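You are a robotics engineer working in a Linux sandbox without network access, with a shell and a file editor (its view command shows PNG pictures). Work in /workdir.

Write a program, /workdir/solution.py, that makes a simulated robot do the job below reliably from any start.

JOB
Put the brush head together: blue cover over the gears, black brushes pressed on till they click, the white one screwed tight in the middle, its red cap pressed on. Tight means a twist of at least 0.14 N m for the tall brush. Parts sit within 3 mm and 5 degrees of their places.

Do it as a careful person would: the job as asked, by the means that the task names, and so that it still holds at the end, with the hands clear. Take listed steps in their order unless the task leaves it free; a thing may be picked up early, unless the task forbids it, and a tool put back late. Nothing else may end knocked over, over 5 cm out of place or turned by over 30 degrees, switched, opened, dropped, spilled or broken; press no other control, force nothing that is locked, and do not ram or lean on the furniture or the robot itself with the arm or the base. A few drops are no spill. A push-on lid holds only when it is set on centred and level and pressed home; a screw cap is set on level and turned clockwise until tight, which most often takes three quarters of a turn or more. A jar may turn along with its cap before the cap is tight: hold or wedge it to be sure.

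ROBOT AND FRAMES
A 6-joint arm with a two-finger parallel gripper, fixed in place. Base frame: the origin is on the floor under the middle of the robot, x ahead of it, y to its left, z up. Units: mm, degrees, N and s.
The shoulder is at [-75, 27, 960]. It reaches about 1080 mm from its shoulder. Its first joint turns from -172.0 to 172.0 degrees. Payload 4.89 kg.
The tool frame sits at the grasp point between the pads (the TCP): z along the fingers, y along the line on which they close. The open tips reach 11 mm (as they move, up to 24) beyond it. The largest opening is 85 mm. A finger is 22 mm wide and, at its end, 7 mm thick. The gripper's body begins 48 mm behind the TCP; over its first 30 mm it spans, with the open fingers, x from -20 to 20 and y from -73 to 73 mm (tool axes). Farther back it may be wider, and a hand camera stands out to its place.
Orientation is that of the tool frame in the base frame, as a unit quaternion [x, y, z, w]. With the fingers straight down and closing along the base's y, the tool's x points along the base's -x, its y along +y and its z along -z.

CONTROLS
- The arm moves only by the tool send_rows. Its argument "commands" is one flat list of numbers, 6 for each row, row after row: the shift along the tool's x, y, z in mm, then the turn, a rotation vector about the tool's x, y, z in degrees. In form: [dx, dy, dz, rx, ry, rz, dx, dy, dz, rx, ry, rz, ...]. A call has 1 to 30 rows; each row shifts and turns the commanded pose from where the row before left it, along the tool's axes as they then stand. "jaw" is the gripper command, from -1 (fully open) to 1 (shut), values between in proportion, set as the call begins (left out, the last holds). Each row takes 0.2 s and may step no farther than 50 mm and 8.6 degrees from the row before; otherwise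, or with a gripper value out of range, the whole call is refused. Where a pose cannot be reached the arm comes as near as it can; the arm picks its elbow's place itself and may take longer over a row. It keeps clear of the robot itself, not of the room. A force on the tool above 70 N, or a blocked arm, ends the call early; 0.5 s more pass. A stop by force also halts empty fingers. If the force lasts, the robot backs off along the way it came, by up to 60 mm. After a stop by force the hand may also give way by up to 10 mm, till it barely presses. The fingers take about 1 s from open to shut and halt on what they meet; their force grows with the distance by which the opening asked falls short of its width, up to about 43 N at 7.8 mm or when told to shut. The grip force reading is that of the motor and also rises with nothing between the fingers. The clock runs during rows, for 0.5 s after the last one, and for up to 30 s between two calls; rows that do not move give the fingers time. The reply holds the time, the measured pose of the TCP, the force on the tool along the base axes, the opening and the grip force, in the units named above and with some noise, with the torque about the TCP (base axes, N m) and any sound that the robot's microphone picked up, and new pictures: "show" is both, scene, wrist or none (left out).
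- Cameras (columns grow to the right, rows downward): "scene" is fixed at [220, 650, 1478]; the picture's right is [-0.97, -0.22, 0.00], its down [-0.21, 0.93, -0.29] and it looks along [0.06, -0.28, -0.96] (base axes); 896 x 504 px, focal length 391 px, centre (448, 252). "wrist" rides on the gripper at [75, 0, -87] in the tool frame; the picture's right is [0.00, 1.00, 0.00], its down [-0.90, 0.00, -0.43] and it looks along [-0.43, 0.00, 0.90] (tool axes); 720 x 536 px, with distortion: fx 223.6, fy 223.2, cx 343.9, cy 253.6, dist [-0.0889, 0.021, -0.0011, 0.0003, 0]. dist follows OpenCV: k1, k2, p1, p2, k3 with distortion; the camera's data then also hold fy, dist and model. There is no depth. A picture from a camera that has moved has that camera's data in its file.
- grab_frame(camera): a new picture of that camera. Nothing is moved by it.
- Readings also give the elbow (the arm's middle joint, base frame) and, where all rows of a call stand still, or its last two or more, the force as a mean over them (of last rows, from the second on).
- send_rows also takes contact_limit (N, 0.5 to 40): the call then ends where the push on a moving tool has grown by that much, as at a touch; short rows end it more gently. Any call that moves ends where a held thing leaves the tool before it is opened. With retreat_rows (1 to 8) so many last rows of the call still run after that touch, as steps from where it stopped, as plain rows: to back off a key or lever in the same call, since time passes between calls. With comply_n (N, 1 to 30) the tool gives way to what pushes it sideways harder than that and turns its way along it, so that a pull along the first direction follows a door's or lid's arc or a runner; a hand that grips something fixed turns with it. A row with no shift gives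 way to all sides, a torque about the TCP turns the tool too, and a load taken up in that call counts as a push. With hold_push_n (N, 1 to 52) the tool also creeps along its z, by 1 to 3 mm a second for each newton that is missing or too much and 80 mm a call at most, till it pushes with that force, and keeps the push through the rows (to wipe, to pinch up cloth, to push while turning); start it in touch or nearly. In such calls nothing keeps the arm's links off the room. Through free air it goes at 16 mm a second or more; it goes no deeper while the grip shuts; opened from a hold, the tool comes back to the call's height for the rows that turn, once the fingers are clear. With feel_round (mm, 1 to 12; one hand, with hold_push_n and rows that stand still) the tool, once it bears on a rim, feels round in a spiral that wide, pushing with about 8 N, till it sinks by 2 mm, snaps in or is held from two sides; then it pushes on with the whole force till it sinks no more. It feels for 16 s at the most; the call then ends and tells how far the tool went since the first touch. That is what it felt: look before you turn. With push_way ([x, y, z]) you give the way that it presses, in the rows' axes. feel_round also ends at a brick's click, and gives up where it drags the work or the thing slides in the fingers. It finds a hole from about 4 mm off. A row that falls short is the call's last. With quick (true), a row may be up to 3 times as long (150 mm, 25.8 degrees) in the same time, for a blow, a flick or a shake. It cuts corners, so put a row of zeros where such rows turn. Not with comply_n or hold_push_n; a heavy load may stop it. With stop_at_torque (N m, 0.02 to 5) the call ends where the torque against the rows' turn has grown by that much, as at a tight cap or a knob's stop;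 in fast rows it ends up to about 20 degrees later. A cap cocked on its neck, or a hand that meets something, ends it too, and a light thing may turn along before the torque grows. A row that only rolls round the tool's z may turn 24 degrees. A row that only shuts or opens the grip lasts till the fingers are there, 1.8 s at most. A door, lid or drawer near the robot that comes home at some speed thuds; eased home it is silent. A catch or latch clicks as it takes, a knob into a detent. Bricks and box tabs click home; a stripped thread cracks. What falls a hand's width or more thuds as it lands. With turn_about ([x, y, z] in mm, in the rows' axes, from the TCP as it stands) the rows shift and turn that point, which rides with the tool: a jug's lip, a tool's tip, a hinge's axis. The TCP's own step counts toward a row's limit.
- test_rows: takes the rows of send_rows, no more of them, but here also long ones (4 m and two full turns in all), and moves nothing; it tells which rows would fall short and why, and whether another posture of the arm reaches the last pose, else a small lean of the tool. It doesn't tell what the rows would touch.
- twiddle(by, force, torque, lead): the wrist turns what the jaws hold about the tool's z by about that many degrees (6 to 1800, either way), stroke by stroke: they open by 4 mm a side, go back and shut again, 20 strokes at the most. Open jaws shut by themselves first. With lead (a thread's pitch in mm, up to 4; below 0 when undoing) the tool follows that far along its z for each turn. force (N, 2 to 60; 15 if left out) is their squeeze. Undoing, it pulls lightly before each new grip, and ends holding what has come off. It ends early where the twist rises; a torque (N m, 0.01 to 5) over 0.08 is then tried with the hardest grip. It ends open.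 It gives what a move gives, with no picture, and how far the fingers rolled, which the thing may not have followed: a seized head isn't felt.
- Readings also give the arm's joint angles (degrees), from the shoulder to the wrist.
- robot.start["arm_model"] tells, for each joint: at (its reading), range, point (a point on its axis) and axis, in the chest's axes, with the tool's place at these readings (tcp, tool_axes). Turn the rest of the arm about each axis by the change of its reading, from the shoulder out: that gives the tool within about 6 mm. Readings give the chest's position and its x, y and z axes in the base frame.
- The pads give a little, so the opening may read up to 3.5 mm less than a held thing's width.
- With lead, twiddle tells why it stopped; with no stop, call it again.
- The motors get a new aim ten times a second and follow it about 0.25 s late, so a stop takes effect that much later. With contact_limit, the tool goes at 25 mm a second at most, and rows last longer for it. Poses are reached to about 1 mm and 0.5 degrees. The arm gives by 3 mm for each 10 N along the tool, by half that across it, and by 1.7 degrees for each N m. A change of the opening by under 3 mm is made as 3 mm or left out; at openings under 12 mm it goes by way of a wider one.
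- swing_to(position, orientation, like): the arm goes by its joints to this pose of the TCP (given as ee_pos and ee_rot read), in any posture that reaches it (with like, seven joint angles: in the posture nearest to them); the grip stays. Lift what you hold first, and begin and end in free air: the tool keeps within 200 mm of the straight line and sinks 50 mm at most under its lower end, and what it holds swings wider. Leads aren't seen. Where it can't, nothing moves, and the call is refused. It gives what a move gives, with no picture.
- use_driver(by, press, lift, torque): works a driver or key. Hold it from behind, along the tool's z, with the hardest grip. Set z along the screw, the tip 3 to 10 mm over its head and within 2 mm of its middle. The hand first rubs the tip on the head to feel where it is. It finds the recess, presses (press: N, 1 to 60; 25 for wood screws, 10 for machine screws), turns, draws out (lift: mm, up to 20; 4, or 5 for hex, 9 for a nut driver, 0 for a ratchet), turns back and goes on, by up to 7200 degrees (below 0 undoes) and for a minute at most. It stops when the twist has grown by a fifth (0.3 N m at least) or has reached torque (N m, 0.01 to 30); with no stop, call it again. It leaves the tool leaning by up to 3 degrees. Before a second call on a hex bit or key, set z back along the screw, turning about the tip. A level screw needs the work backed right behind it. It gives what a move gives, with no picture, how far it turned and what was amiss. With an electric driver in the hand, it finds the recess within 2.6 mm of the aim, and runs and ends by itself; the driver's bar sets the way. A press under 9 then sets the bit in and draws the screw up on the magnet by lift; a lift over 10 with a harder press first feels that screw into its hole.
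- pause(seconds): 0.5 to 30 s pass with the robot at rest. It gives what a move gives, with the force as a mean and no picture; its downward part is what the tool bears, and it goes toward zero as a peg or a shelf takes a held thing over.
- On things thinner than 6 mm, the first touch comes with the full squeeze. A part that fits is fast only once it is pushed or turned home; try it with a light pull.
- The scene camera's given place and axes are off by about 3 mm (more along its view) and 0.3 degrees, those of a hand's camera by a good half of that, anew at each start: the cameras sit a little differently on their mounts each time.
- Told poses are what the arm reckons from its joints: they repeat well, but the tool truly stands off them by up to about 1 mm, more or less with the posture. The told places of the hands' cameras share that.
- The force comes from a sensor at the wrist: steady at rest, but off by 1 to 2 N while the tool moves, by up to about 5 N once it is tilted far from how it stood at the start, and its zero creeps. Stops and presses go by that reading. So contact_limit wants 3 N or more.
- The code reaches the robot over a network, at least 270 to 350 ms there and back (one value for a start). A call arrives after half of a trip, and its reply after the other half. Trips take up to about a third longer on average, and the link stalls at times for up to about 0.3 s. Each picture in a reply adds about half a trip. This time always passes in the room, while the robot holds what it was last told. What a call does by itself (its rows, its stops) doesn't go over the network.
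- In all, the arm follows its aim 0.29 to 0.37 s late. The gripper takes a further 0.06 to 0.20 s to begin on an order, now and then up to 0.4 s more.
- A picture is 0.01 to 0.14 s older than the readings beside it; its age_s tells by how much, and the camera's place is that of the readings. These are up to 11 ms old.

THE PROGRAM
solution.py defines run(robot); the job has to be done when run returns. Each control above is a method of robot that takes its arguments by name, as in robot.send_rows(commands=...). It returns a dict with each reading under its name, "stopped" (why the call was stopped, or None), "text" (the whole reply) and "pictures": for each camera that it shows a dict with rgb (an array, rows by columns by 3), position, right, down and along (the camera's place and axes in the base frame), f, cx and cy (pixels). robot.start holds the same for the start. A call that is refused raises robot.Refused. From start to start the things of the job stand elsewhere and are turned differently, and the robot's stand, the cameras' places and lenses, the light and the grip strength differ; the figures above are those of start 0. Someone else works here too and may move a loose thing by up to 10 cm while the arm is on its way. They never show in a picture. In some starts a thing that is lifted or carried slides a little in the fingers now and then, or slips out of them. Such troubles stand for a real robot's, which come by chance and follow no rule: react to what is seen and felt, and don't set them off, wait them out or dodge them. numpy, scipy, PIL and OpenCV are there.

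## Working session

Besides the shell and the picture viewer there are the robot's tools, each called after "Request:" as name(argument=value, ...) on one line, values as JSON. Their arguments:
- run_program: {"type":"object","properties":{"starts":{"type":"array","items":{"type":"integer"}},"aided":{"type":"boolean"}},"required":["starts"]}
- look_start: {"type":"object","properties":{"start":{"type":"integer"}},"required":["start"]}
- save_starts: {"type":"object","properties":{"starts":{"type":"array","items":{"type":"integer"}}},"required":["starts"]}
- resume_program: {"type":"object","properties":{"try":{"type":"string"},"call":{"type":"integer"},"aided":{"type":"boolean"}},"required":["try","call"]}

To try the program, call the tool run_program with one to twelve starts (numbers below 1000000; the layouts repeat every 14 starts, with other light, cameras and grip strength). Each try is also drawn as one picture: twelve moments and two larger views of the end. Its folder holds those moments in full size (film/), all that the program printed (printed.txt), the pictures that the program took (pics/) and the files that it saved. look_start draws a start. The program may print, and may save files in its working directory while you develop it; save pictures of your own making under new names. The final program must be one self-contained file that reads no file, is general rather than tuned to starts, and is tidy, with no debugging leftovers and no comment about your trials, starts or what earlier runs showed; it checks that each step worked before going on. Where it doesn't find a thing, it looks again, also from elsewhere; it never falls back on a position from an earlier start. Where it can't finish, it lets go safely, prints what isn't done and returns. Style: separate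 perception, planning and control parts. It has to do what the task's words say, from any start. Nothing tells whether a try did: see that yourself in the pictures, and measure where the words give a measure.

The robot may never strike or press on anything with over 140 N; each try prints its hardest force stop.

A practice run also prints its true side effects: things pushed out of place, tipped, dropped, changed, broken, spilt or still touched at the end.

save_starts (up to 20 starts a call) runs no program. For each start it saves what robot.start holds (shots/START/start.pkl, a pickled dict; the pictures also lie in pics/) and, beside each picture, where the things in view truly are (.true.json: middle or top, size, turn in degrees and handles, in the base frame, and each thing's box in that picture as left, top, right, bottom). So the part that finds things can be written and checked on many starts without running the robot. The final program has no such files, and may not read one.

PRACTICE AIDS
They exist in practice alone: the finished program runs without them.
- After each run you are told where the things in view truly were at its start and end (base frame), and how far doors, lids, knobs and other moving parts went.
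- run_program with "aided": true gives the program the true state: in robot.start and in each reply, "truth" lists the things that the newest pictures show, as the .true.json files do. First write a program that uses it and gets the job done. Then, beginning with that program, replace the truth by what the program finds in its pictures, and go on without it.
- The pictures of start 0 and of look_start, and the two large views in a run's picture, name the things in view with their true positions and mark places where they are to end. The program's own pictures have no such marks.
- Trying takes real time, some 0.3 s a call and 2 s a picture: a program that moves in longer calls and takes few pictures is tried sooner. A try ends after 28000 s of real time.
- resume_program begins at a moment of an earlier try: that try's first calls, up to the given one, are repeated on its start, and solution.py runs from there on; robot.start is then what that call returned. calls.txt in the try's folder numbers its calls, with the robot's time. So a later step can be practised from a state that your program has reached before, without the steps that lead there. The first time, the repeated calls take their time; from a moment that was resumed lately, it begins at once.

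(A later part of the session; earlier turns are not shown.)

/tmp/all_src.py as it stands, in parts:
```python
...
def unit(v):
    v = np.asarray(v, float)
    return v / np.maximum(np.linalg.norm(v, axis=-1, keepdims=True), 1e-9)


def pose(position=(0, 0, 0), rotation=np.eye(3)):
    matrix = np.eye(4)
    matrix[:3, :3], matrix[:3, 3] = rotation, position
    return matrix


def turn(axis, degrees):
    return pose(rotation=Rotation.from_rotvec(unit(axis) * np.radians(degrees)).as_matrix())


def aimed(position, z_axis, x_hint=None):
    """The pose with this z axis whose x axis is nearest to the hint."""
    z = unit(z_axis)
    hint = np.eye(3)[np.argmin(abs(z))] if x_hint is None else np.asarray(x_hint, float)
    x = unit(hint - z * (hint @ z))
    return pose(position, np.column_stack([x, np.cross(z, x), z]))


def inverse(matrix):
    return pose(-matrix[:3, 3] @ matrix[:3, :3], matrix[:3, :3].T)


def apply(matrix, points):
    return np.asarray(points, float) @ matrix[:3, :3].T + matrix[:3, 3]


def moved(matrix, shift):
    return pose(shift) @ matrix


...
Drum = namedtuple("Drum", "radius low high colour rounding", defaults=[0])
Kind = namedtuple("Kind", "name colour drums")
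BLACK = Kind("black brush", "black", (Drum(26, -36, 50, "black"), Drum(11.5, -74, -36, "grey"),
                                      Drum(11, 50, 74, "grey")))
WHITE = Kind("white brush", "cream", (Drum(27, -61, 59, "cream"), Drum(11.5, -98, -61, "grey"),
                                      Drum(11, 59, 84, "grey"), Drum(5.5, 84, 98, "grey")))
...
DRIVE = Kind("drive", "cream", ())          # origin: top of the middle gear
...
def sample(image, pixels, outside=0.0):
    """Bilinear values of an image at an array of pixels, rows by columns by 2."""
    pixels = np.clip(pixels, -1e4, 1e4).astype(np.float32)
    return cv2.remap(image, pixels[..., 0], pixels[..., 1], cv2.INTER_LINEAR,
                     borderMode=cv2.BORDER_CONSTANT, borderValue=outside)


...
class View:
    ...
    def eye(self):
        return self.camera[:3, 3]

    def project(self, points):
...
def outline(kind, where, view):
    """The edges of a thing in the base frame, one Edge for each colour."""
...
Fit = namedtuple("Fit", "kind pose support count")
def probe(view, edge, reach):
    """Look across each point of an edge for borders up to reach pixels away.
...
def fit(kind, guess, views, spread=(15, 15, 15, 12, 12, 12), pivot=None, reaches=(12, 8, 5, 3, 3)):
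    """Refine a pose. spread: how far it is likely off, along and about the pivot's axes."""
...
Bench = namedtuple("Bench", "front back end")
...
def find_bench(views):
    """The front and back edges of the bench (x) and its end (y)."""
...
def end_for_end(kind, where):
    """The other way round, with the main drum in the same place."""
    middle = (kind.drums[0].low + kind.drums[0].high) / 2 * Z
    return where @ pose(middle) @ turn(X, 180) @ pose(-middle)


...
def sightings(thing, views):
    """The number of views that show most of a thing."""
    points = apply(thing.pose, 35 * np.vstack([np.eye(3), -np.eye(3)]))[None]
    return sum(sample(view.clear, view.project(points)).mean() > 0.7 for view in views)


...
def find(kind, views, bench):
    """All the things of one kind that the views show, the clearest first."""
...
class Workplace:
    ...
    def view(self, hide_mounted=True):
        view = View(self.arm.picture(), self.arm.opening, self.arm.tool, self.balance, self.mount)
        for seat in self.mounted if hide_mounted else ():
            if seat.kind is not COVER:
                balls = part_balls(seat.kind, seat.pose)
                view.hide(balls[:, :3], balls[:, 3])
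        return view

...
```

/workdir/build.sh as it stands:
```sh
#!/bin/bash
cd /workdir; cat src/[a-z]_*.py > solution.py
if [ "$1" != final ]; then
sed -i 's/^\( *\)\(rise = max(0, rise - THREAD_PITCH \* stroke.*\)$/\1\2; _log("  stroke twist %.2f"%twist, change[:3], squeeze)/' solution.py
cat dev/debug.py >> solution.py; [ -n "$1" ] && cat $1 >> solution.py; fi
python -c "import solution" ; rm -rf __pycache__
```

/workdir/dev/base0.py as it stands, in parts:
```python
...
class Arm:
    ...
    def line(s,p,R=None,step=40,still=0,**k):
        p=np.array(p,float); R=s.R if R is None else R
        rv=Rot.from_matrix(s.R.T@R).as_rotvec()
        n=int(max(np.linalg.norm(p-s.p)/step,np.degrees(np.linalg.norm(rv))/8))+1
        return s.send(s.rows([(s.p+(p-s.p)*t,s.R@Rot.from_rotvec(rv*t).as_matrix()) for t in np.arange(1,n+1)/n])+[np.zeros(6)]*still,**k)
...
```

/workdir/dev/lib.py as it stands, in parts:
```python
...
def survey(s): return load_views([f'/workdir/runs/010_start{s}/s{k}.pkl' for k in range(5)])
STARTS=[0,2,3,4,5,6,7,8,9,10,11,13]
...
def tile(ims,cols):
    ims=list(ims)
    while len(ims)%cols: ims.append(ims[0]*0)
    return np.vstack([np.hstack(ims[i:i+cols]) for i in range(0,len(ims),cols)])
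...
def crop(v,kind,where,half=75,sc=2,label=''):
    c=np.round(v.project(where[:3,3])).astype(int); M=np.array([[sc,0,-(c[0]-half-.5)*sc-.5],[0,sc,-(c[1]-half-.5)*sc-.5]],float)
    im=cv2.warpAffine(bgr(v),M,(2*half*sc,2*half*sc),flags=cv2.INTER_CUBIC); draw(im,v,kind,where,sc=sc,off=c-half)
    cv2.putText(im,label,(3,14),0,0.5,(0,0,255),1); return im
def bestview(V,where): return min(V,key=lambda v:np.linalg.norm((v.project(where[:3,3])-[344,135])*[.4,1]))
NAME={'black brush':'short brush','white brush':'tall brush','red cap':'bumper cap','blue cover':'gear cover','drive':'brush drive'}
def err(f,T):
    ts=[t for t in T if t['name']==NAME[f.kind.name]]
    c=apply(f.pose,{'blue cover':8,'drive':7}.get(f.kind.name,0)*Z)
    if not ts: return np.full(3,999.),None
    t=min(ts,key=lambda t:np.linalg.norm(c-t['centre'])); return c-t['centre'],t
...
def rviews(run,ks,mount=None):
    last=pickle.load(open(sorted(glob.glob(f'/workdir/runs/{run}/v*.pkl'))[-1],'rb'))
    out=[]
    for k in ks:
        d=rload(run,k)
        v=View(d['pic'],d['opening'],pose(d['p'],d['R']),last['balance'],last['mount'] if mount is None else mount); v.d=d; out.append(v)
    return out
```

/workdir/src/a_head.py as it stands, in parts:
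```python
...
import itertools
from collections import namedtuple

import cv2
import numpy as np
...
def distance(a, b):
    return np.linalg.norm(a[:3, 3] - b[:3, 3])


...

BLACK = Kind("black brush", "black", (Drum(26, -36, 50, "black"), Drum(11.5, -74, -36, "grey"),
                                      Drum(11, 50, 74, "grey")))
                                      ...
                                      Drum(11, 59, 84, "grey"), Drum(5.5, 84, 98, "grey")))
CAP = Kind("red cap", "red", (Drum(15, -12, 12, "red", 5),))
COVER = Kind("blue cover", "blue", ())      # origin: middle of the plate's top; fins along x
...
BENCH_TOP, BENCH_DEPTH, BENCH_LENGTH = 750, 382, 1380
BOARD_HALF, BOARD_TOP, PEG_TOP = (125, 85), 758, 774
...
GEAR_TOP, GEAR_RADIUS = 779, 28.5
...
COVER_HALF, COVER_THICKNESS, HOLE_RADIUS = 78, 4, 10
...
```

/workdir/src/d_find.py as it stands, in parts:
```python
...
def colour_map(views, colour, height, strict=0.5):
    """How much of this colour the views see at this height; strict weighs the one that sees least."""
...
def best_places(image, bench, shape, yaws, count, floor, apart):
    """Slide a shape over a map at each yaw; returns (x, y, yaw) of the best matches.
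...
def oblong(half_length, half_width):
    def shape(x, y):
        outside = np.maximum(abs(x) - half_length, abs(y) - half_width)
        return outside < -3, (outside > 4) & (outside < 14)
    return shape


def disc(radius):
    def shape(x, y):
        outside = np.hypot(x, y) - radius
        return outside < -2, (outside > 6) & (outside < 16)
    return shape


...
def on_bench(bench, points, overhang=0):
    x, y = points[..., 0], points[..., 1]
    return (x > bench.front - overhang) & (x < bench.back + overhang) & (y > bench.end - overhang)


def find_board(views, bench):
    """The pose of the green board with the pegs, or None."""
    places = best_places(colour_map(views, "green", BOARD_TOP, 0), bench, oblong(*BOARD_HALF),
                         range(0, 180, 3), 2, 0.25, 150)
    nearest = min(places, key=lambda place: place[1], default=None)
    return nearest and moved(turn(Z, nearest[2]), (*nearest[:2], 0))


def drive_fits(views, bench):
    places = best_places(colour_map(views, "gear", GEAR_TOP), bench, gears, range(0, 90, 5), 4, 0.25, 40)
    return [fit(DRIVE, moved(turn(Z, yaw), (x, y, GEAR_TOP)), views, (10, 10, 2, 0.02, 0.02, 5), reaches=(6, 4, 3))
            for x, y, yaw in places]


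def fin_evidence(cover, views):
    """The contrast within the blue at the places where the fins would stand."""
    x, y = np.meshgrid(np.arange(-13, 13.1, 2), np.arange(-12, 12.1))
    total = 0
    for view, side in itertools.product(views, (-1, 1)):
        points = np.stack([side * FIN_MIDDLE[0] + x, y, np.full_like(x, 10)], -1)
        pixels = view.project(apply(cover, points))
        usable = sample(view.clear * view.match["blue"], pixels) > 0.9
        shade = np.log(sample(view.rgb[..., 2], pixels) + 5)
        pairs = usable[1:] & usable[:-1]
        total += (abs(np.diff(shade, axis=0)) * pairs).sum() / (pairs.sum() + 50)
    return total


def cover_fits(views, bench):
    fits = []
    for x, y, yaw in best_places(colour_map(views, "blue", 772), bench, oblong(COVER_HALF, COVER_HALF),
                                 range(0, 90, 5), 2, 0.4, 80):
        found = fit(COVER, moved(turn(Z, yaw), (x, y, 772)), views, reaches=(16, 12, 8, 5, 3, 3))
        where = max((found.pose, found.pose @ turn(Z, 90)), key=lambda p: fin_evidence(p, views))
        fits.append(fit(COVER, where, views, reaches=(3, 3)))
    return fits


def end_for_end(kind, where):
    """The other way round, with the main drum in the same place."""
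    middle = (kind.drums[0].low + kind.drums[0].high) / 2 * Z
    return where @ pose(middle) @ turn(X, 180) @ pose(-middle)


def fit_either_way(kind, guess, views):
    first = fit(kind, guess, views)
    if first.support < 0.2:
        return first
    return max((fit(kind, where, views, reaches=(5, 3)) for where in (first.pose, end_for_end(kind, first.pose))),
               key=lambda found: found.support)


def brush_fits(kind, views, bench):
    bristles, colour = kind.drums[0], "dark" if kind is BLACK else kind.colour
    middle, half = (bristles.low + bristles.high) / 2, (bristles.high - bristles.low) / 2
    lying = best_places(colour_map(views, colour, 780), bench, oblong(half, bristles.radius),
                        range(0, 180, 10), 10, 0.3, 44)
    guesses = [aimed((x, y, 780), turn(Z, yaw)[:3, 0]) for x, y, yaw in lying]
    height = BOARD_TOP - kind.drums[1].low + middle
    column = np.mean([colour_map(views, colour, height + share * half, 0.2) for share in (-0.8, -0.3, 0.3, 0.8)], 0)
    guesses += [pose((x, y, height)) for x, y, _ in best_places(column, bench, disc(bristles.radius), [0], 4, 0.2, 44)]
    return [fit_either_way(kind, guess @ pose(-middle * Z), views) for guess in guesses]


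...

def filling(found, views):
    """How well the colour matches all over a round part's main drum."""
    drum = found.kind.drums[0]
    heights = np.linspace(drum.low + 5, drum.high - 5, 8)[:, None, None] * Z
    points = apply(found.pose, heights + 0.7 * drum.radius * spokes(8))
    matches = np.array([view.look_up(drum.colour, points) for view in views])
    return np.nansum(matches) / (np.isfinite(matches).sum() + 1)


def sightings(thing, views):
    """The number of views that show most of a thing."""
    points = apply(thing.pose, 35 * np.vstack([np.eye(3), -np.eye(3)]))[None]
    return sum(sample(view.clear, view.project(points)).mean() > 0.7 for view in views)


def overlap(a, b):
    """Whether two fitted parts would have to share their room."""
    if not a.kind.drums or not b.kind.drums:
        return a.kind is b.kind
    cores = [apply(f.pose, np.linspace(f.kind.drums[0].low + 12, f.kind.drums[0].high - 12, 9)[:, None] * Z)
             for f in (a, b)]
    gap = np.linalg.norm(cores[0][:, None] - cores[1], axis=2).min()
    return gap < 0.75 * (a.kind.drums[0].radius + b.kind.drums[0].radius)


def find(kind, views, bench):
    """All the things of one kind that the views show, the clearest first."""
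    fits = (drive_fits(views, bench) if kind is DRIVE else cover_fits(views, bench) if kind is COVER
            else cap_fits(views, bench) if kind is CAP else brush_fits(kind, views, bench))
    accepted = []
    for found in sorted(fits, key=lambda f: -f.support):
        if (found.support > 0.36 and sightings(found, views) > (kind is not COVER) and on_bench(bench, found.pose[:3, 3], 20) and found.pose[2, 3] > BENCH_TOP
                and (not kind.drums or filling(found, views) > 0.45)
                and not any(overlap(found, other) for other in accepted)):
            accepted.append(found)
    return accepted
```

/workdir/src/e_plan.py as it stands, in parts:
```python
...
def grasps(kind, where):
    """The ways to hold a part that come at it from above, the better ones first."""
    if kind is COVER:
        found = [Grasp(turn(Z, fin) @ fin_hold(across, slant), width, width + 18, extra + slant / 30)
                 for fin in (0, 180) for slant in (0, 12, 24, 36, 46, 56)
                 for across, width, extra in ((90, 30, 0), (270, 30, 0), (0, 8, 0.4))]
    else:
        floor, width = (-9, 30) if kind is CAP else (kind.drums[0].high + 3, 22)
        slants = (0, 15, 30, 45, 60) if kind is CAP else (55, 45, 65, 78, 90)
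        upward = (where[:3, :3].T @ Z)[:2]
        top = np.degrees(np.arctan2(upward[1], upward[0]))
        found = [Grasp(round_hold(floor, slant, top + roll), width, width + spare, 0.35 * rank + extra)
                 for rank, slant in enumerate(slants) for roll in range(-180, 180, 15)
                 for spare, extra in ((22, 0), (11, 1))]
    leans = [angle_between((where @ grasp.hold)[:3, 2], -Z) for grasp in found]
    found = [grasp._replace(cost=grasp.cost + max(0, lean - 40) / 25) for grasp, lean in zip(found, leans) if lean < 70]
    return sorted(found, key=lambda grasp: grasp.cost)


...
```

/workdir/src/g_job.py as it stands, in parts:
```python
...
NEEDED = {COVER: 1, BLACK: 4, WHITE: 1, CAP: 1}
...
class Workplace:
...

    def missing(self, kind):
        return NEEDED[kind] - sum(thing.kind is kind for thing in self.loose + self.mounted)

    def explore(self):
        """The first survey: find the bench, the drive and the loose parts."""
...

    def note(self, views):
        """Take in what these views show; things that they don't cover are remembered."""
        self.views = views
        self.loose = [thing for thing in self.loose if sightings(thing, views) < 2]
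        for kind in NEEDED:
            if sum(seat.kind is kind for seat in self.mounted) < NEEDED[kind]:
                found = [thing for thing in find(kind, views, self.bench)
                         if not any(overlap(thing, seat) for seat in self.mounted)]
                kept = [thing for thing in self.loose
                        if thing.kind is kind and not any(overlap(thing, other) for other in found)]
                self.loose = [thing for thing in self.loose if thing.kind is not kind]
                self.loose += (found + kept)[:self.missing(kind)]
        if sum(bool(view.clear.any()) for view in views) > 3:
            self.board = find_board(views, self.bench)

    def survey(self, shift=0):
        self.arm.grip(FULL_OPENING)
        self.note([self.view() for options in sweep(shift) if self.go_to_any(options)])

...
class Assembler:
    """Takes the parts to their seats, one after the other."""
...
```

View /tmp/a.png

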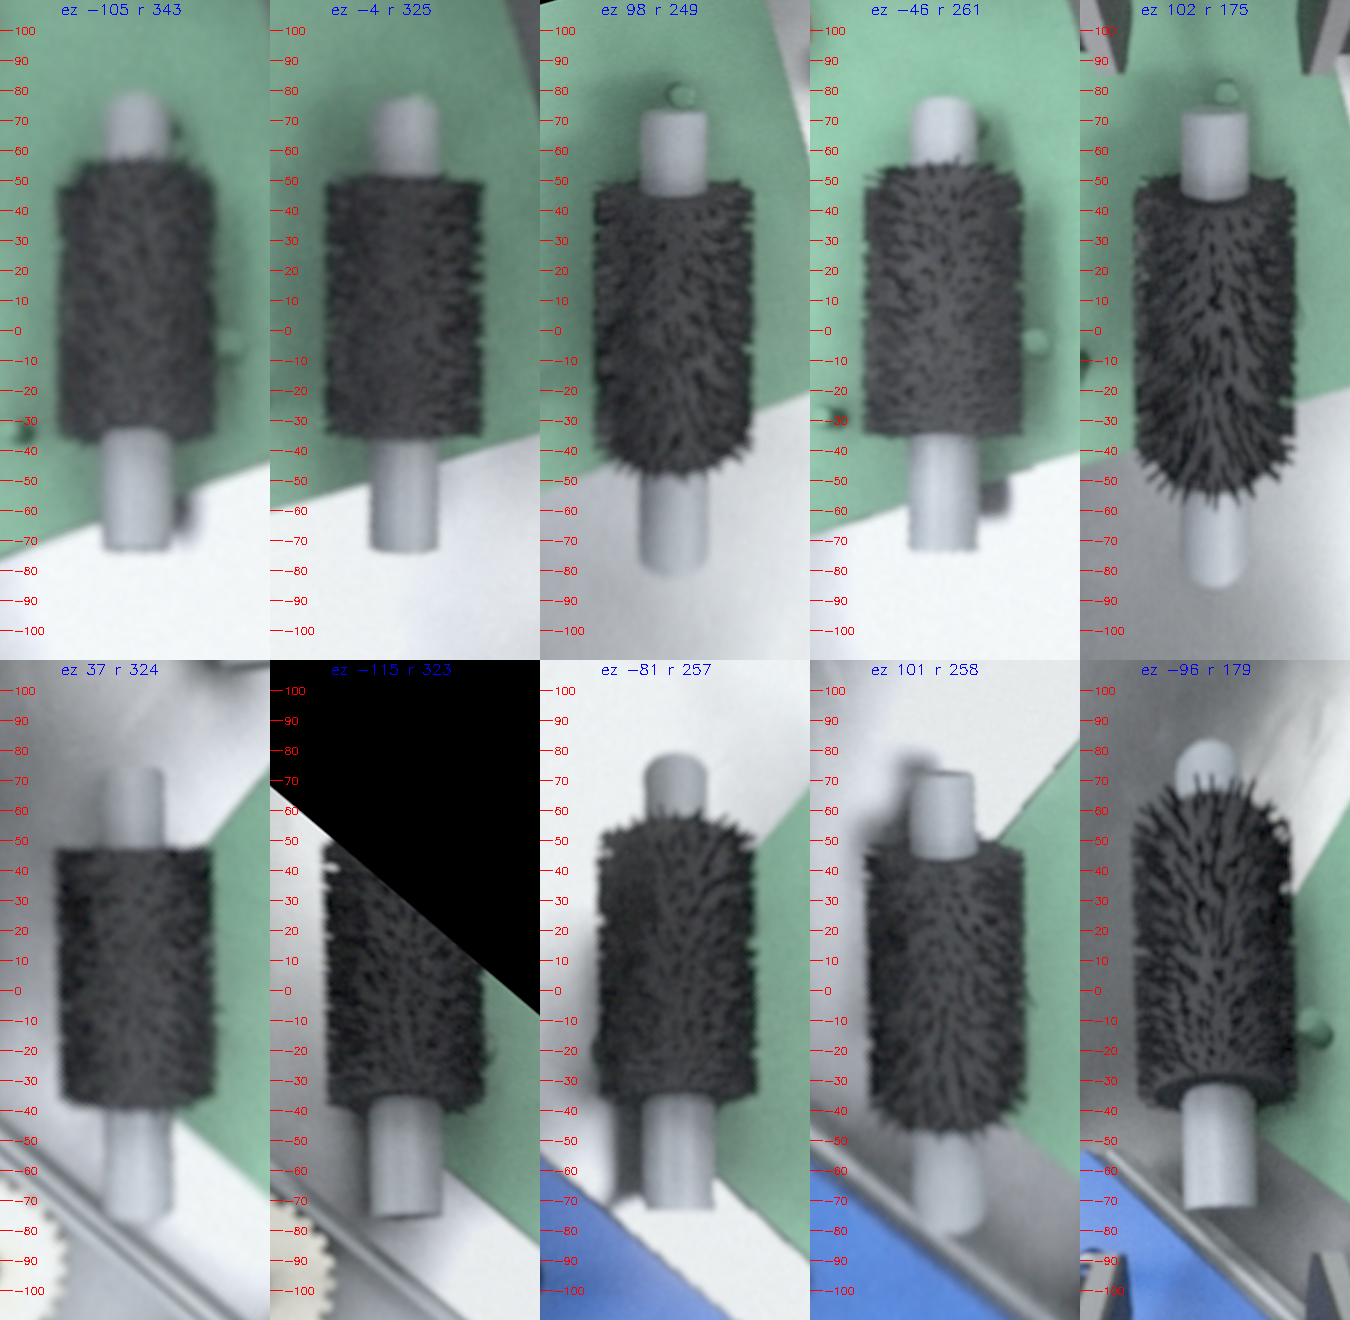

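```bash
cd /workdir && cat > /tmp/t.py <<'EOF'
exec(open('/workdir/dev/lib.py').read())
import time
data={'black':[], 'white':[]}
for s in STARTS:
    V,T=survey(s)
    b=find_bench(V); dr=find(DRIVE,V,b)
    for kind,key in ((BLACK,'black'),(WHITE,'white')):
        for f in find(kind,V,b):
            e,t=err(f,T)
            if np.linalg.norm(e[:2])<7: data[key].append((s,f.pose,[v for v in V if sightings(f,[v])],t))
print({k:len(v) for k,v in data.items()})
def score(kind,items):
    return np.mean([fit(kind,P,V,reaches=(5,3,3)).support for s,P,V,t in items])
def mk(key,p):
    if key=='black': return Kind('b','black',(Drum(p[0],p[1],p[2],'black'),Drum(p[3],-74,p[1],'grey'),Drum(p[4],p[2],74,'grey')))
    return Kind('w','cream',(Drum(p[0],p[1],p[2],'cream'),Drum(p[3],-98,p[1],'grey'),Drum(p[4],p[2],p[5],'grey'),Drum(p[6],p[5],98,'grey')))
for key,p in (('black',[26,-36,50,11.5,11]),('white',[27,-61,59,11.5,11,84,5.5])):
    items=data[key][::2] if key=='black' else data[key]
    p=np.array(p,float); best=score(mk(key,p),items); print(key,p,round(best,3))
    for step in (1.5,0.7):
      for it in range(2):
        for i in range(len(p)):
            for d in (step,-step):
                q=p.copy(); q[i]+=d*(0.5 if p[i]>0 and p[i]<30 else 1); sc=score(mk(key,q),items)
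                if sc>best: best,p=sc,q; break
        print(key,p,round(best,3),flush=True)
EOF
time python /tmp/t.py
```

```text
{'black': 45, 'white': 11}
black [ 26.  -36.   50.   11.5  11. ] 0.702
black [ 26.8 -34.5  48.5  10.8  11. ] 0.731
black [ 26.8 -34.5  47.   10.8  10.2] 0.736
black [ 26.8 -35.2  47.   11.1  10.6] 0.745
black [ 26.8 -35.9  47.   11.4  10.6] 0.749
white [ 27.  -61.   59.   11.5  11.   84.    5.5] 0.702
white [ 27.  -59.5  57.5  10.8  10.2  85.5   4.8] 0.731
white [ 27.  -59.5  59.   10.   10.2  85.5   4.8] 0.733
white [ 27.4 -58.8  58.3  10.3  10.6  85.5   4.8] 0.735
white [ 27.4 -58.1  58.3  10.3  10.6  85.5   4.8] 0.737
real	2m6.692s
user	2m1.064s
sys	0m1.522s
```

```bash
cd /workdir && cat > /tmp/t.py <<'EOF'
exec(open('/workdir/dev/lib.py').read())
def flat(v,P,sc=3,L=115,W=45):
    z=P[:3,2]; x=unit(np.cross(z,v.eye-P[:3,3]))
    a,b=np.meshgrid(np.arange(-W,W,1/sc),np.arange(L,-L,-1/sc))
    pts=P[:3,3]+a[...,None]*x+b[...,None]*z
    rgb=v.d['pic']['rgb'].astype(np.float32)
    im=cv2.remap(rgb,*np.moveaxis(v.project(pts).astype(np.float32),-1,0),cv2.INTER_CUBIC)
    im=(255*(np.clip(im,0,255)/255)**0.8).astype(np.uint8)[...,::-1].copy()
    for h in range(-100,101,10):
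        y=int((L-h)*sc); cv2.line(im,(0,y),(12,y),(0,0,255),1); cv2.putText(im,str(h),(14,y+4),0,0.35,(0,0,255),1)
    e=apply(inverse(P),v.eye); cv2.putText(im,'ez %.0f r %.0f'%(e[2],np.hypot(*e[:2])),(60,14),0,0.5,(255,0,0),1)
    return im
V=rviews('013_start2',[2,3,40,41,57,58])
print([t for t in V[1].d['truth'] if t['name']=='tall brush'])
P=aimed((332,488,782),(.93,.35,.07))
ims=[flat(v,P) for v in V]
cv2.imwrite('/tmp/a.png',tile(ims,6))
EOF
python /tmp/t.py
```

```text
[{'name': 'tall brush', 'centre': [332.0, 488.0, 782.0], 'size': [56.0, 56.0, 196.0], 'yaw': 108.0, 'tilt': 86, 'foot_top_z': [736.0, 828.0]}]
```

View /tmp/a.png

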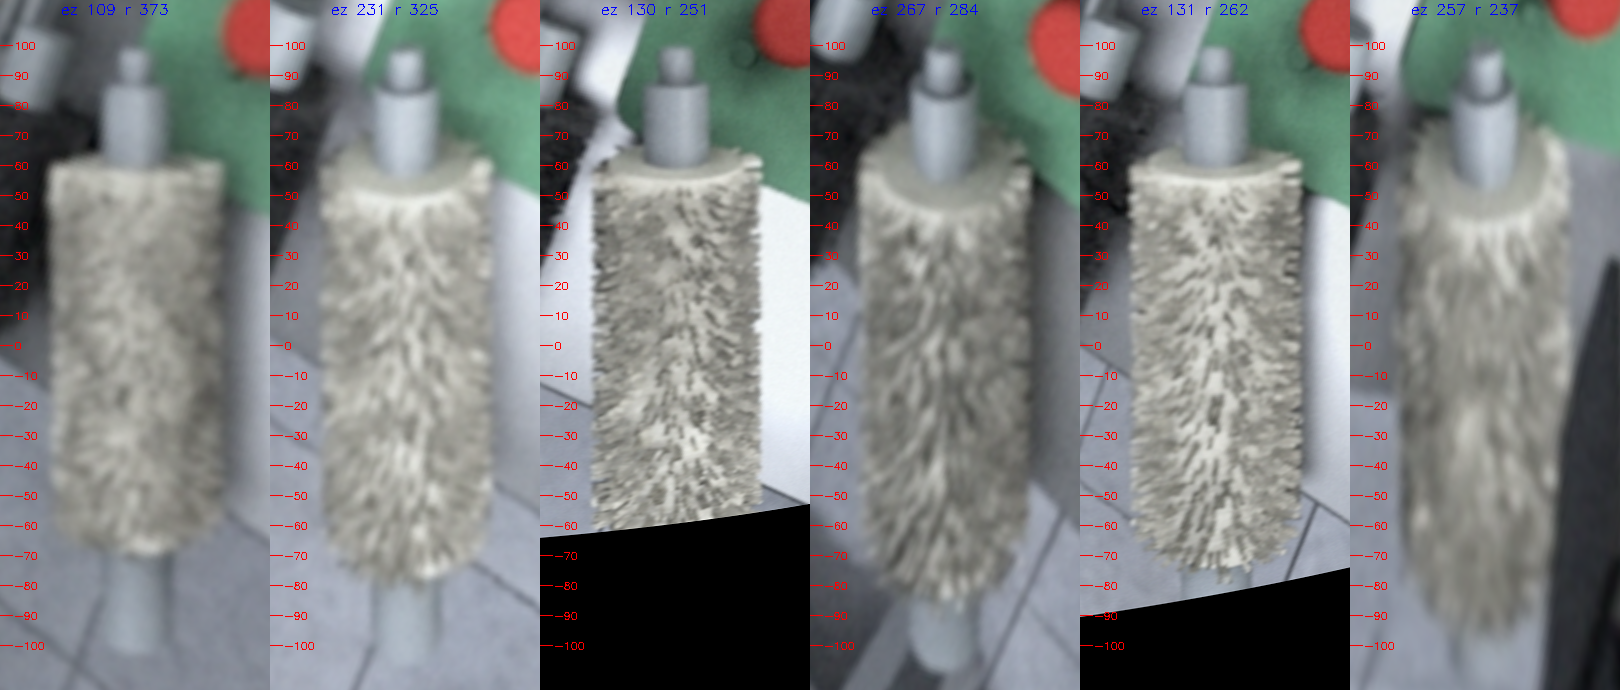

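```bash
cd /workdir && python - <<'EOF'
import re
p='src/a_head.py'; s=open(p).read()
a=s.index('BLACK = Kind'); b=s.index('CAP = Kind')
s=s[:a]+'''BLACK = Kind("black brush", "black", (Drum(26.7, -35.5, 47, "black"), Drum(11.5, -74, -35.5, "grey"),
                                      Drum(10.8, 47, 74, "grey")))
WHITE = Kind("white brush", "cream", (Drum(27.5, -59, 59, "cream"), Drum(11.5, -98, -59, "grey"),
                                      Drum(10.8, 59, 86, "grey"), Drum(5.2, 86, 98, "grey")))
'''+s[b:]
open(p,'w').write(s)
p='src/e_plan.py'; s=open(p).read()
s=s.replace("(kind.drums[0].high + 3, 22)","(kind.drums[0].high + 4.5, 22)")
open(p,'w').write(s)
EOF
cat > /tmp/t.py <<'EOF'
exec(open('/workdir/dev/lib.py').read())
def test(name,V,T):
    b=find_bench(V) if len(V)>3 else Bench(284,666,-28)
    for kind in (BLACK,WHITE):
        out=[]
        for f in find(kind,V,b):
            e,t=err(f,T)
            g=fit(kind,end_for_end(kind,f.pose),V,reaches=(5,3))
            out.append('%s %.2f/%.2f'%(np.round(e).astype(int),f.support,g.support))
        print(name,kind.name[0],' | '.join(out))
for s in STARTS: test(s,*survey(s))
for ks in ([0,1,2,3,4,5],[17,18],[29,30],[37,38],[40,41],[57,58]):
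    V=rviews('013_start2',ks); test(ks,V,[t for v in V for t in v.d['truth']])
EOF
time python /tmp/t.py
```

```text
0 b [ 0  0 -4] 0.75/0.58 | [-2 -1  1] 0.55/0.36 | [-1 -1 -1] 0.49/0.45 | [ 99 492   3] 0.39/0.37
0 w [10  5  2] 0.53/0.45
2 b [-1  0 -4] 0.77/0.58 | [ 0  0 -3] 0.76/0.60 | [-1  1 -5] 0.65/0.54 | [ 0  0 -3] 0.56/0.45 | [136 600   5] 0.41/0.41
2 w [ 0  0 -3] 0.68/0.57
3 b [ 2  1 -1] 0.84/0.61 | [ 2  0 -1] 0.74/0.56 | [ 2  0 -2] 0.73/0.56 | [ -4   6 -10] 0.60/0.53 | [345 591   6] 0.42/0.42
3 w [ 3  1 -2] 0.70/0.57
4 b [ 2 -4 10] 0.50/0.45 | [ 0 -1  0] 0.49/0.38 | [14  1  0] 0.38/0.29
4 w [ 1 -2 -2] 0.73/0.64
5 b [ 1  0 -3] 0.77/0.62 | [ 1  1 -4] 0.77/0.60 | [ 1  1 -3] 0.77/0.59 | [ 1 -1 -3] 0.71/0.60
5 w [ 0 -1 -4] 0.69/0.62
6 b [ 2 -2 -1] 0.84/0.60 | [ 2 -1 -1] 0.78/0.62 | [ 1 -1 -2] 0.74/0.57 | [ 1 -1  0] 0.47/0.40
6 w [ 1 -1  0] 0.79/0.66
7 b [ 1 -1  1] 0.73/0.56 | [ 1 -2  2] 0.73/0.57 | [ 0 -2  2] 0.72/0.54 | [-2 -2 -3] 0.41/0.32
7 w [2 1 1] 0.71/0.61
8 b [ 2  0 -6] 0.79/0.64 | [ 2 -1 -4] 0.74/0.52 | [ 3  0 -6] 0.73/0.53 | [  6  -1 -18] 0.50/0.48
8 w [ 1 -1 -1] 0.74/0.66 | [-277  796  -25] 0.38/0.38
9 b [2 0 0] 0.83/0.67 | [ 2 -1 -1] 0.56/0.45 | [ 3 -1 -1] 0.56/0.41
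9 w [-9  6 -2] 0.54/0.45
10 b [ 3 -1 -1] 0.79/0.63 | [ 3 -1 -3] 0.77/0.61 | [ 4  0 -3] 0.74/0.60 | [ 3  0 -2] 0.71/0.58
10 w [ 4 -1 -1] 0.74/0.60
11 b [ 1  0 -5] 0.82/0.63 | [ 2  0 -6] 0.78/0.57 | [ 1  1 -5] 0.70/0.54 | [ 1  0 -5] 0.58/0.41
11 w [ 1  1 -6] 0.75/0.62
13 b [ -1   2 -10] 0.80/0.66 | [ 0  0 -6] 0.79/0.58 | [ 0  0 -8] 0.76/0.63 | [ 2  0 -6] 0.64/0.60
13 w [-1  0 -8] 0.72/0.63
[0, 1, 2, 3, 4, 5] b [ 0  1 -4] 0.79/0.63 | [ 1  1 -4] 0.77/0.61 | [-1  2 -4] 0.67/0.54 | [ 0  1 -3] 0.58/0.49
[0, 1, 2, 3, 4, 5] w [ 0  1 -3] 0.70/0.57
[17, 18] b [-1  0 -1] 0.75/0.56 | [-1  0 -1] 0.70/0.57
[17, 18] w 
[29, 30] b [ 0  0 -1] 0.72/0.59 | [ 0 -1  0] 0.54/0.46
[29, 30] w 
[37, 38] b [-1 -1 -2] 0.58/0.48
[37, 38] w 
[40, 41] b [ 1 -1 -1] 0.66/0.57 | [ 0  1 -1] 0.53/0.46 | [ 0 -4 -6] 0.37/0.33
[40, 41] w [ 2  1 -1] 0.66/0.52
[57, 58] b [ 0  0 -2] 0.71/0.54 | [  1   4 -24] 0.39/0.37
[57, 58] w [ 1  1 -2] 0.64/0.52
real	1m26.987s
user	1m24.667s
sys	0m0.472s
```

```bash
cd /workdir && cat > /tmp/t.py <<'EOF'
exec(open('/workdir/dev/lib.py').read())
ims=[]
for s,kind in ((0,WHITE),(0,BLACK),(9,WHITE),(8,BLACK),(4,BLACK),(3,BLACK)):
    V,T=survey(s); b=find_bench(V); F=find(kind,V,b)
    for f in F:
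        if f.support<0.545:
            e,t=err(f,T)
            vs=sorted(V,key=lambda v:np.linalg.norm((v.project(f.pose[:3,3])-[344,170])*[.4,1]))[:2]
            for v in vs: ims.append(crop(v,kind,f.pose,half=67,sc=2,label='%d %s %.2f'%(s,np.round(e).astype(int),f.support)))
cv2.imwrite('/tmp/a.png',tile(ims,6))
EOF
time python /tmp/t.py
```

```text
real	0m18.260s
user	0m17.738s
sys	0m0.283s
```

View /tmp/a.png

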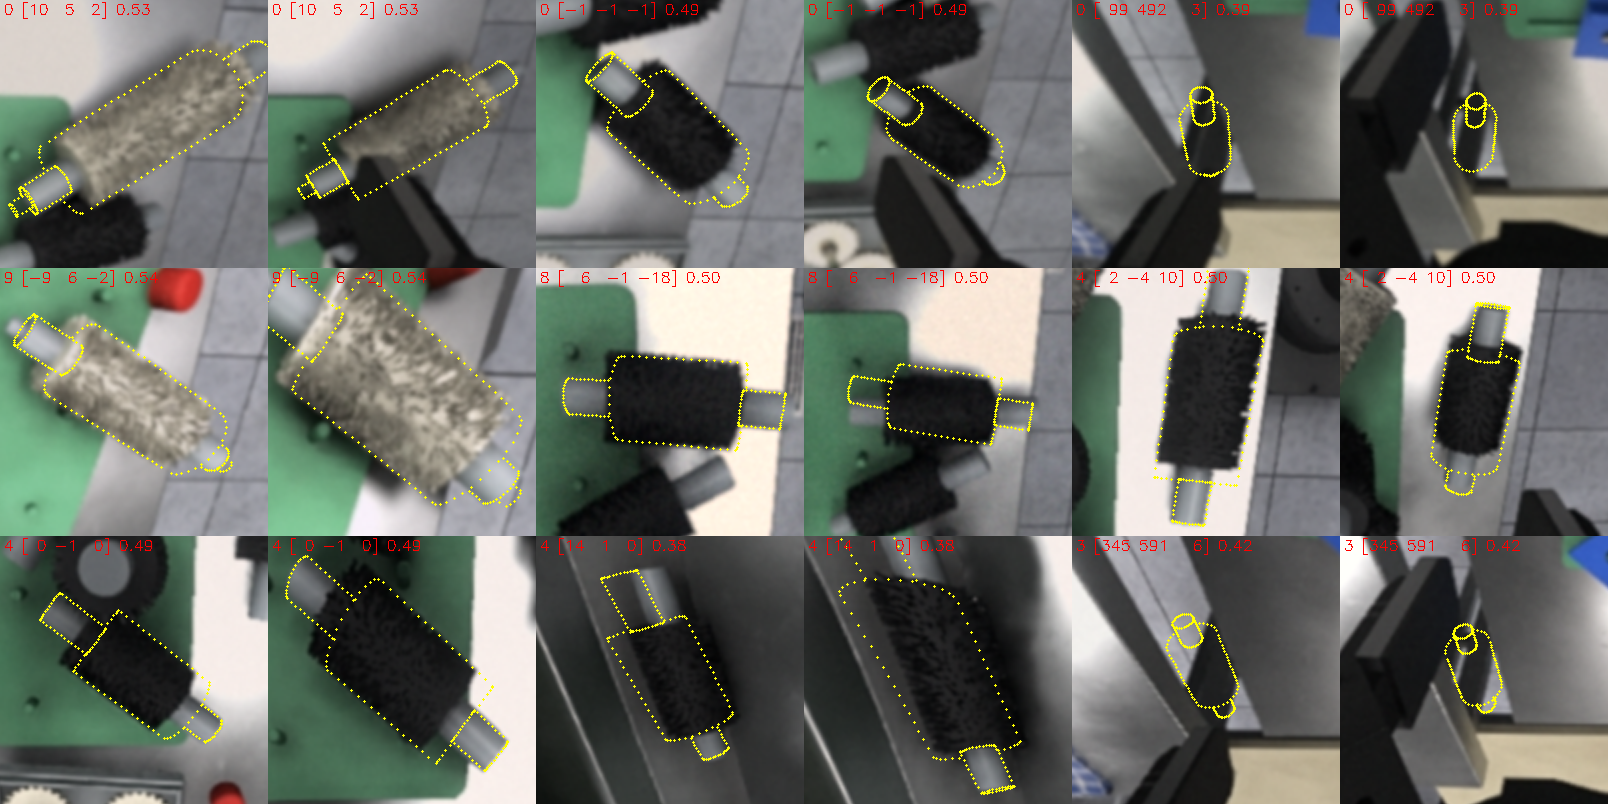

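```bash
cd /workdir && python - <<'EOF'
p='src/d_find.py'; s=open(p).read()
a=s.index('def end_for_end'); b=s.index('def brush_fits')
s=s[:a]+'''def fit_brush(kind, guess, views):
    """A fit that also tries the brush end for end, shifted along its axis and tilted."""
    changes = [pose(shift * Z) @ turn(X, flip) for flip in (0, 180) for shift in (-12, 0, 12)][::-1]
    changes += [turn(axis, angle) for axis in (X, Y) for angle in (-12, 12)]
    best = fit(kind, guess, views)
    while best.support > 0.25:
        rivals = [best.pose @ change for change in changes]
        rivals += [moved(best.pose, 12 * way) for way in (X, -X, Y, -Y, Z, -Z) if best.support < 0.55]
        rival = max((fit(kind, where, views, reaches=(6, 4, 3)) for where in rivals), key=lambda found: found.support)
        if rival.support < best.support + 0.01:
            break
        best = rival
    return best


'''+s[b:]
s=s.replace("    return [fit_either_way(kind, guess @ pose(-middle * Z), views) for guess in guesses]",
"    return [fit_brush(kind, guess @ pose(-middle * Z), showing(guess, views)) for guess in guesses]")
a=s.index('def sightings'); b=s.index('def overlap')
s=s[:a]+'''def showing(where, views, share=0.3):
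    """The views that show more than this share of the room round a pose."""
    points = apply(where, 35 * np.vstack([np.eye(3), -np.eye(3)]))[None]
    return [view for view in views if sample(view.clear, view.project(points)).mean() > share]


def sightings(thing, views):
    return len(showing(thing.pose, views, 0.7))


'''+s[b:]
open(p,'w').write(s)
EOF
cat > /tmp/t.py <<'EOF'
exec(open('/workdir/dev/lib.py').read())
import time
def parts(f,V):
    o={}
    for v in V:
        for e in outline(f.kind,f.pose,v):
            p=probe(v,e,4)
            if len(p.points): o.setdefault(e.colour=='grey',[]).append((p.strengths*np.exp(-0.5*(p.offsets/(1.2*p.scatter))**2)).max(1))
    return [np.concatenate(o.get(k,[[0]])).mean() for k in (False,True)]
def test(name,V,T):
    b=find_bench(V) if len(V)>3 else Bench(284,666,-28)
    for kind in (BLACK,WHITE):
        out=[]; t0=time.time()
        for f in find(kind,V,b):
            e,t=err(f,T)
            out.append('%s %.2f(%.2f %.2f f%.2f)'%(np.round(e).astype(int),f.support,*parts(f,V),filling(f,V)))
        print(name,kind.name[0],'%.0fs'%(time.time()-t0),' | '.join(out),flush=True)
for s in STARTS: test(s,*survey(s))
for ks in ([0,1,2,3,4,5],[17,18],[29,30],[37,38],[40,41],[57,58]):
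    V=rviews('013_start2',ks); test(ks,V,[t for v in V for t in v.d['truth']])
EOF
time python /tmp/t.py
```

```text
0 b 11s [-2 -1  1] 0.77(0.88 0.71 f0.99) | [-1 -1 -3] 0.76(0.88 0.72 f0.99) | [-1 -1 -1] 0.67(0.73 0.63 f0.95) | [ 97 500   7] 0.39(0.54 0.29 f0.79)
0 w 14s [ 0 -1  0] 0.65(0.84 0.53 f0.97)
2 b 11s [-1  0 -4] 0.77(0.92 0.70 f0.98) | [ 0  0 -3] 0.76(0.88 0.71 f0.99) | [ 0 -1 -3] 0.76(0.85 0.70 f0.98) | [-1  1 -5] 0.65(0.76 0.61 f0.90) | [134 599  11] 0.43(0.41 0.48 f0.66)
2 w 14s [-1  0 -5] 0.69(0.81 0.61 f0.96) | [192 180 -24] 0.38(0.41 0.34 f0.72)
3 b 9s [ 2  1 -1] 0.84(0.82 0.90 f0.76) | [ 1  1 -3] 0.78(0.78 0.80 f0.96) | [ 2  0 -1] 0.74(0.91 0.66 f0.98) | [ 2  0 -2] 0.74(0.83 0.71 f0.98) | [347 587   4] 0.44(0.44 0.46 f0.71)
3 w 3s [ 2  0 -2] 0.70(0.82 0.64 f0.96)
4 b 11s [ 0 -1 -1] 0.79(0.81 0.75 f0.96) | [ 3 -1 -1] 0.70(0.70 0.72 f0.99) | [ 0 -1 -1] 0.68(0.73 0.67 f0.92)
4 w 14s [ 1 -2 -2] 0.75(0.81 0.70 f0.98)
5 b 11s [ 1  0 -3] 0.78(0.79 0.79 f0.95) | [ 1  1 -4] 0.77(0.89 0.71 f0.98) | [ 1  1 -3] 0.77(0.87 0.73 f0.98) | [ 1 -1 -3] 0.71(0.69 0.76 f0.96) | [-22  20  73] 0.37(0.40 0.37 f0.78)
5 w 9s [ 0 -1 -4] 0.70(0.87 0.59 f0.97)
6 b 17s [ 2 -2 -1] 0.84(0.88 0.85 f0.99) | [ 2 -1 -1] 0.79(0.90 0.72 f0.98) | [ 1 -1 -2] 0.74(0.80 0.72 f0.93) | [ 1 -2  0] 0.59(0.62 0.59 f0.85)
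6 w 3s [ 1 -1  0] 0.79(0.81 0.80 f0.75)
7 b 8s [ 1 -1  1] 0.73(0.91 0.64 f0.99) | [ 1 -2  2] 0.73(0.85 0.67 f0.98) | [ 0 -2  2] 0.72(0.65 0.81 f0.97) | [ 2 -2  3] 0.59(0.71 0.55 f0.97)
7 w 3s [2 1 1] 0.71(0.81 0.65 f0.99)
8 b 10s [ 2 -1 -6] 0.82(0.79 0.79 f0.95) | [ 2 -1 -4] 0.74(0.80 0.71 f0.99) | [ 3  0 -6] 0.73(0.73 0.75 f0.98) | [  6  -1 -18] 0.52(0.43 0.58 f0.98)
8 w 15s [ 1 -1 -1] 0.73(0.88 0.65 f0.97) | [-278  796  -33] 0.39(0.32 0.46 f0.81) | [-86 258 -21] 0.36(0.29 0.43 f0.77)
9 b 6s [2 0 0] 0.83(0.84 0.87 f0.77) | [ 2 -1 -1] 0.81(0.87 0.79 f0.99) | [ 3 -1 -2] 0.79(0.87 0.74 f0.97)
9 w 9s [ 1  0 -1] 0.67(0.82 0.59 f0.96)
10 b 8s [ 3 -1 -2] 0.79(0.88 0.76 f0.97) | [ 3 -1 -3] 0.77(0.87 0.72 f0.98) | [ 4  0 -3] 0.74(0.74 0.76 f0.91) | [ 3  0 -2] 0.71(0.72 0.72 f0.96)
10 w 12s [ 3 -1  0] 0.76(0.85 0.66 f0.96) | [-149  202   -8] 0.41(0.29 0.53 f0.74)
11 b 9s [ 1  0 -5] 0.82(0.85 0.84 f0.99) | [ 1  0 -6] 0.80(0.92 0.75 f0.99) | [ 2  0 -6] 0.78(0.84 0.78 f0.98) | [ 1  0 -5] 0.73(0.72 0.69 f0.97)
11 w 25s [ 2  1 -6] 0.75(0.88 0.67 f0.98) | [106  68  46] 0.43(0.43 0.45 f0.68) | [152 155 -12] 0.39(0.31 0.46 f0.76)
13 b 15s [-1  1 -9] 0.84(0.83 0.80 f0.94) | [ 0  0 -6] 0.79(0.82 0.81 f0.97) | [ 0  0 -8] 0.77(0.86 0.71 f0.97) | [ 0  1 -7] 0.73(0.79 0.71 f0.96)
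13 w 17s [-1  1 -8] 0.73(0.85 0.65 f0.98) | [229 223 -18] 0.38(0.22 0.48 f0.50) | [-69 731  -8] 0.38(0.26 0.48 f0.52)
[0, 1, 2, 3, 4, 5] b 12s [ 0  1 -4] 0.79(0.90 0.73 f0.97) | [ 1  1 -4] 0.77(0.88 0.71 f0.99) | [ 0  0 -3] 0.77(0.88 0.72 f0.99) | [-1  2 -5] 0.69(0.79 0.62 f0.95)
[0, 1, 2, 3, 4, 5] w 17s [ 0  1 -3] 0.70(0.86 0.63 f0.97) | [119 190 -21] 0.37(0.28 0.41 f0.69)
[17, 18] b 4s [-1  0 -1] 0.75(0.85 0.72 f0.97) | [-1  0 -1] 0.71(0.80 0.67 f0.98)
[17, 18] w 1s 
[29, 30] b 8s [ 0  0 -1] 0.71(0.85 0.65 f0.99) | [ 1 -2  1] 0.71(0.75 0.71 f0.97)
[29, 30] w 1s 
[37, 38] b 8s [-1  0 -1] 0.69(0.78 0.66 f0.99)
[37, 38] w 3s 
[40, 41] b 8s [-1  1 -2] 0.68(0.82 0.62 f0.98) | [ 1 -1 -1] 0.66(0.69 0.68 f0.95)
[40, 41] w 4s [ 2  1 -1] 0.66(0.79 0.60 f0.96)
[57, 58] b 7s [ 0 -1 -1] 0.73(0.75 0.76 f0.94) | [ 0  1 -2] 0.71(0.79 0.70 f0.99)
[57, 58] w 7s [ 1  1 -1] 0.64(0.80 0.56 f0.95)
real	5m52.859s
user	5m45.205s
sys	0m0.345s
```

```bash
cd /workdir && python - <<'EOF'
p='src/d_find.py'; s=open(p).read()
# lazy search
a=s.index('def drive_fits'); b=s.index('def fin_evidence')
s=s[:a]+'''def guess_drives(views, bench):
    places = best_places(colour_map(views, "gear", GEAR_TOP), bench, gears, range(0, 90, 5), 4, 0.25, 40)
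    return [moved(turn(Z, yaw), (x, y, GEAR_TOP)) for x, y, yaw in places]


def guess_covers(views, bench):
    places = best_places(colour_map(views, "blue", 772), bench, oblong(COVER_HALF, COVER_HALF), range(0, 90, 5), 2, 0.4, 80)
    return [moved(turn(Z, yaw), (x, y, 772)) for x, y, yaw in places]


def guess_caps(views, bench):
    return [pose((x, y, 766)) for x, y, _ in best_places(colour_map(views, "red", 767), bench, disc(14), [0], 3, 0.35, 40)]


def guess_brushes(kind, views, bench):
    """Brushes that lie and brushes that stand, in turns."""
    bristles, colour = kind.drums[0], "dark" if kind is BLACK else kind.colour
    middle, half = (bristles.low + bristles.high) / 2, (bristles.high - bristles.low) / 2
    places = best_places(colour_map(views, colour, 780), bench, oblong(half, bristles.radius), range(0, 180, 10), 12, 0.25, 44)
    lying = [aimed((x, y, 780), turn(Z, yaw)[:3, 0]) for x, y, yaw in places]
    height = BOARD_TOP - kind.drums[1].low + middle
    column = np.mean([colour_map(views, colour, height + share * half, 0.2) for share in (-0.8, -0.3, 0.3, 0.8)], 0)
    standing = [pose((x, y, height)) for x, y, _ in best_places(column, bench, disc(bristles.radius), [0], 5, 0.15, 44)]
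    return [guess @ pose(-middle * Z) for pair in itertools.zip_longest(lying, standing) for guess in pair if guess is not None]


'''+s[b:]
a=s.index('def cover_fits'); b=s.index('def filling')
s=s[:a]+'''def fit_cover(guess, views):
    plate = fit(COVER, guess, views, reaches=(16, 12, 8, 5, 3, 3)).pose
    return fit(COVER, max((plate, plate @ turn(Z, 90)), key=lambda where: fin_evidence(where, views)), views, reaches=(3, 3))


def fit_brush(kind, guess, views):
    """A fit that also tries the brush end for end, shifted and tilted."""
    turns = [pose(shift * Z) @ turn(X, flip) for flip in (0, 180) for shift in (-12, 0, 12)]
    tilts = [turn(axis, angle) for axis in (X, Y) for angle in (-14, 14)]
    best = fit(kind, guess, views)
    while best.support > 0.25 and filling(best, views) > 0.5:
        rivals = [best.pose @ change for change in turns]
        if best.support < 0.62:
            rivals += [moved(best.pose, side * 12 * axis) for axis in (X, Y, Z) for side in (-1, 1)]
            rivals += [best.pose @ pose(end * Z) @ tilt @ pose(-end * Z) for tilt in tilts for end in (-50, 50)]
        rival = max((fit(kind, where, views, reaches=(6, 4)) for where in rivals), key=lambda found: found.support)
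        if rival.support < best.support + 0.02:
            break
        best = fit(kind, rival.pose, views, reaches=(4, 3))
    return best


def fit_cap(guess, views):
    return fit(CAP, guess, views, (10, 10, 10, 25, 25, 1), reaches=(8, 5, 3, 3, 3))


def fit_drive(guess, views):
    return fit(DRIVE, guess, views, (10, 10, 2, 0.02, 0.02, 5), reaches=(6, 4, 3))


'''+s[b:]
a=s.index('def find(kind')
s=s[:a]+'''def plausible(found, views, bench):
    if not on_bench(bench, found.pose[:3, 3], 20) or found.pose[2, 3] < BENCH_TOP:
        return False
    if not found.kind.drums:
        return found.support > 0.36 and sightings(found, views) > (found.kind is DRIVE)
    return found.support > 0.47 and sightings(found, views) > 1 and filling(found, views) > 0.5


def find(kind, views, bench, count=1, hints=(), taken=()):
    """Up to count things of a kind, the clearest first. hints: poses to try first; taken: things to pass over."""
    guess, refine = {DRIVE: (guess_drives, fit_drive), COVER: (guess_covers, fit_cover), CAP: (guess_caps, fit_cap)}.get(
        kind, (partial(guess_brushes, kind), partial(fit_brush, kind)))
    accepted = []
    for where in [*hints, *guess(views, bench)]:
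        sure = [thing for thing in accepted if thing.support > 0.62]
        if len(sure) >= count:
            break
        if any(overlap(Fit(kind, where, 0, 0), thing) for thing in [*sure, *taken]):
            continue
        found = refine(where, showing(where, views))
        rivals = [thing for thing in accepted if overlap(found, thing)]
        if (plausible(found, views, bench) and all(found.support > thing.support for thing in rivals)
                and not any(overlap(found, thing) for thing in taken)):
            accepted = [thing for thing in accepted if not overlap(found, thing)] + [found]
    return sorted(accepted, key=lambda thing: -thing.support)[:count]
'''
s=s.replace("        return a.kind is b.kind\n","        return a.kind is b.kind and distance(a.pose, b.pose) < 30\n")
open(p,'w').write(s)
p='src/a_head.py'; s=open(p).read()
s=s.replace("from collections import namedtuple\n","from collections import namedtuple\nfrom functools import partial\n")
open(p,'w').write(s)

p='src/g_job.py'; s=open(p).read()
a=s.index('    def note('); b=s.index('    def survey(')
s=s[:a]+'''    def note(self, views):
        """Take in what these views show; things that they don't cover are remembered."""
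        self.views, before, self.loose = views, self.loose, []
        for kind, needed in NEEDED.items():
            count = needed - sum(seat.kind is kind for seat in self.mounted)
            known = [thing for thing in before if thing.kind is kind]
            hints = [thing.pose for thing in known if sightings(thing, views) > 1]
            found = find(kind, views, self.bench, count, hints, self.mounted) if count else []
            unseen = [thing for thing in known
                      if sightings(thing, views) < 2 and not any(overlap(thing, other) for other in found)]
            self.loose += (found + unseen)[:count]
        if len(views) > 3:
            self.board = find_board(views, self.bench)

'''+s[b:]
s=s.replace('''    def missing(self, kind):
        return NEEDED[kind] - sum(thing.kind is kind for thing in self.loose + self.mounted)

''','')
open(p,'w').write(s)
EOF
cat > dev/x_explore.py <<'EOF'
def run(robot):
    a = Assembler(robot); a.place.explore()
EOF
./build.sh dev/x_explore.py
```

```text
(no output)
```

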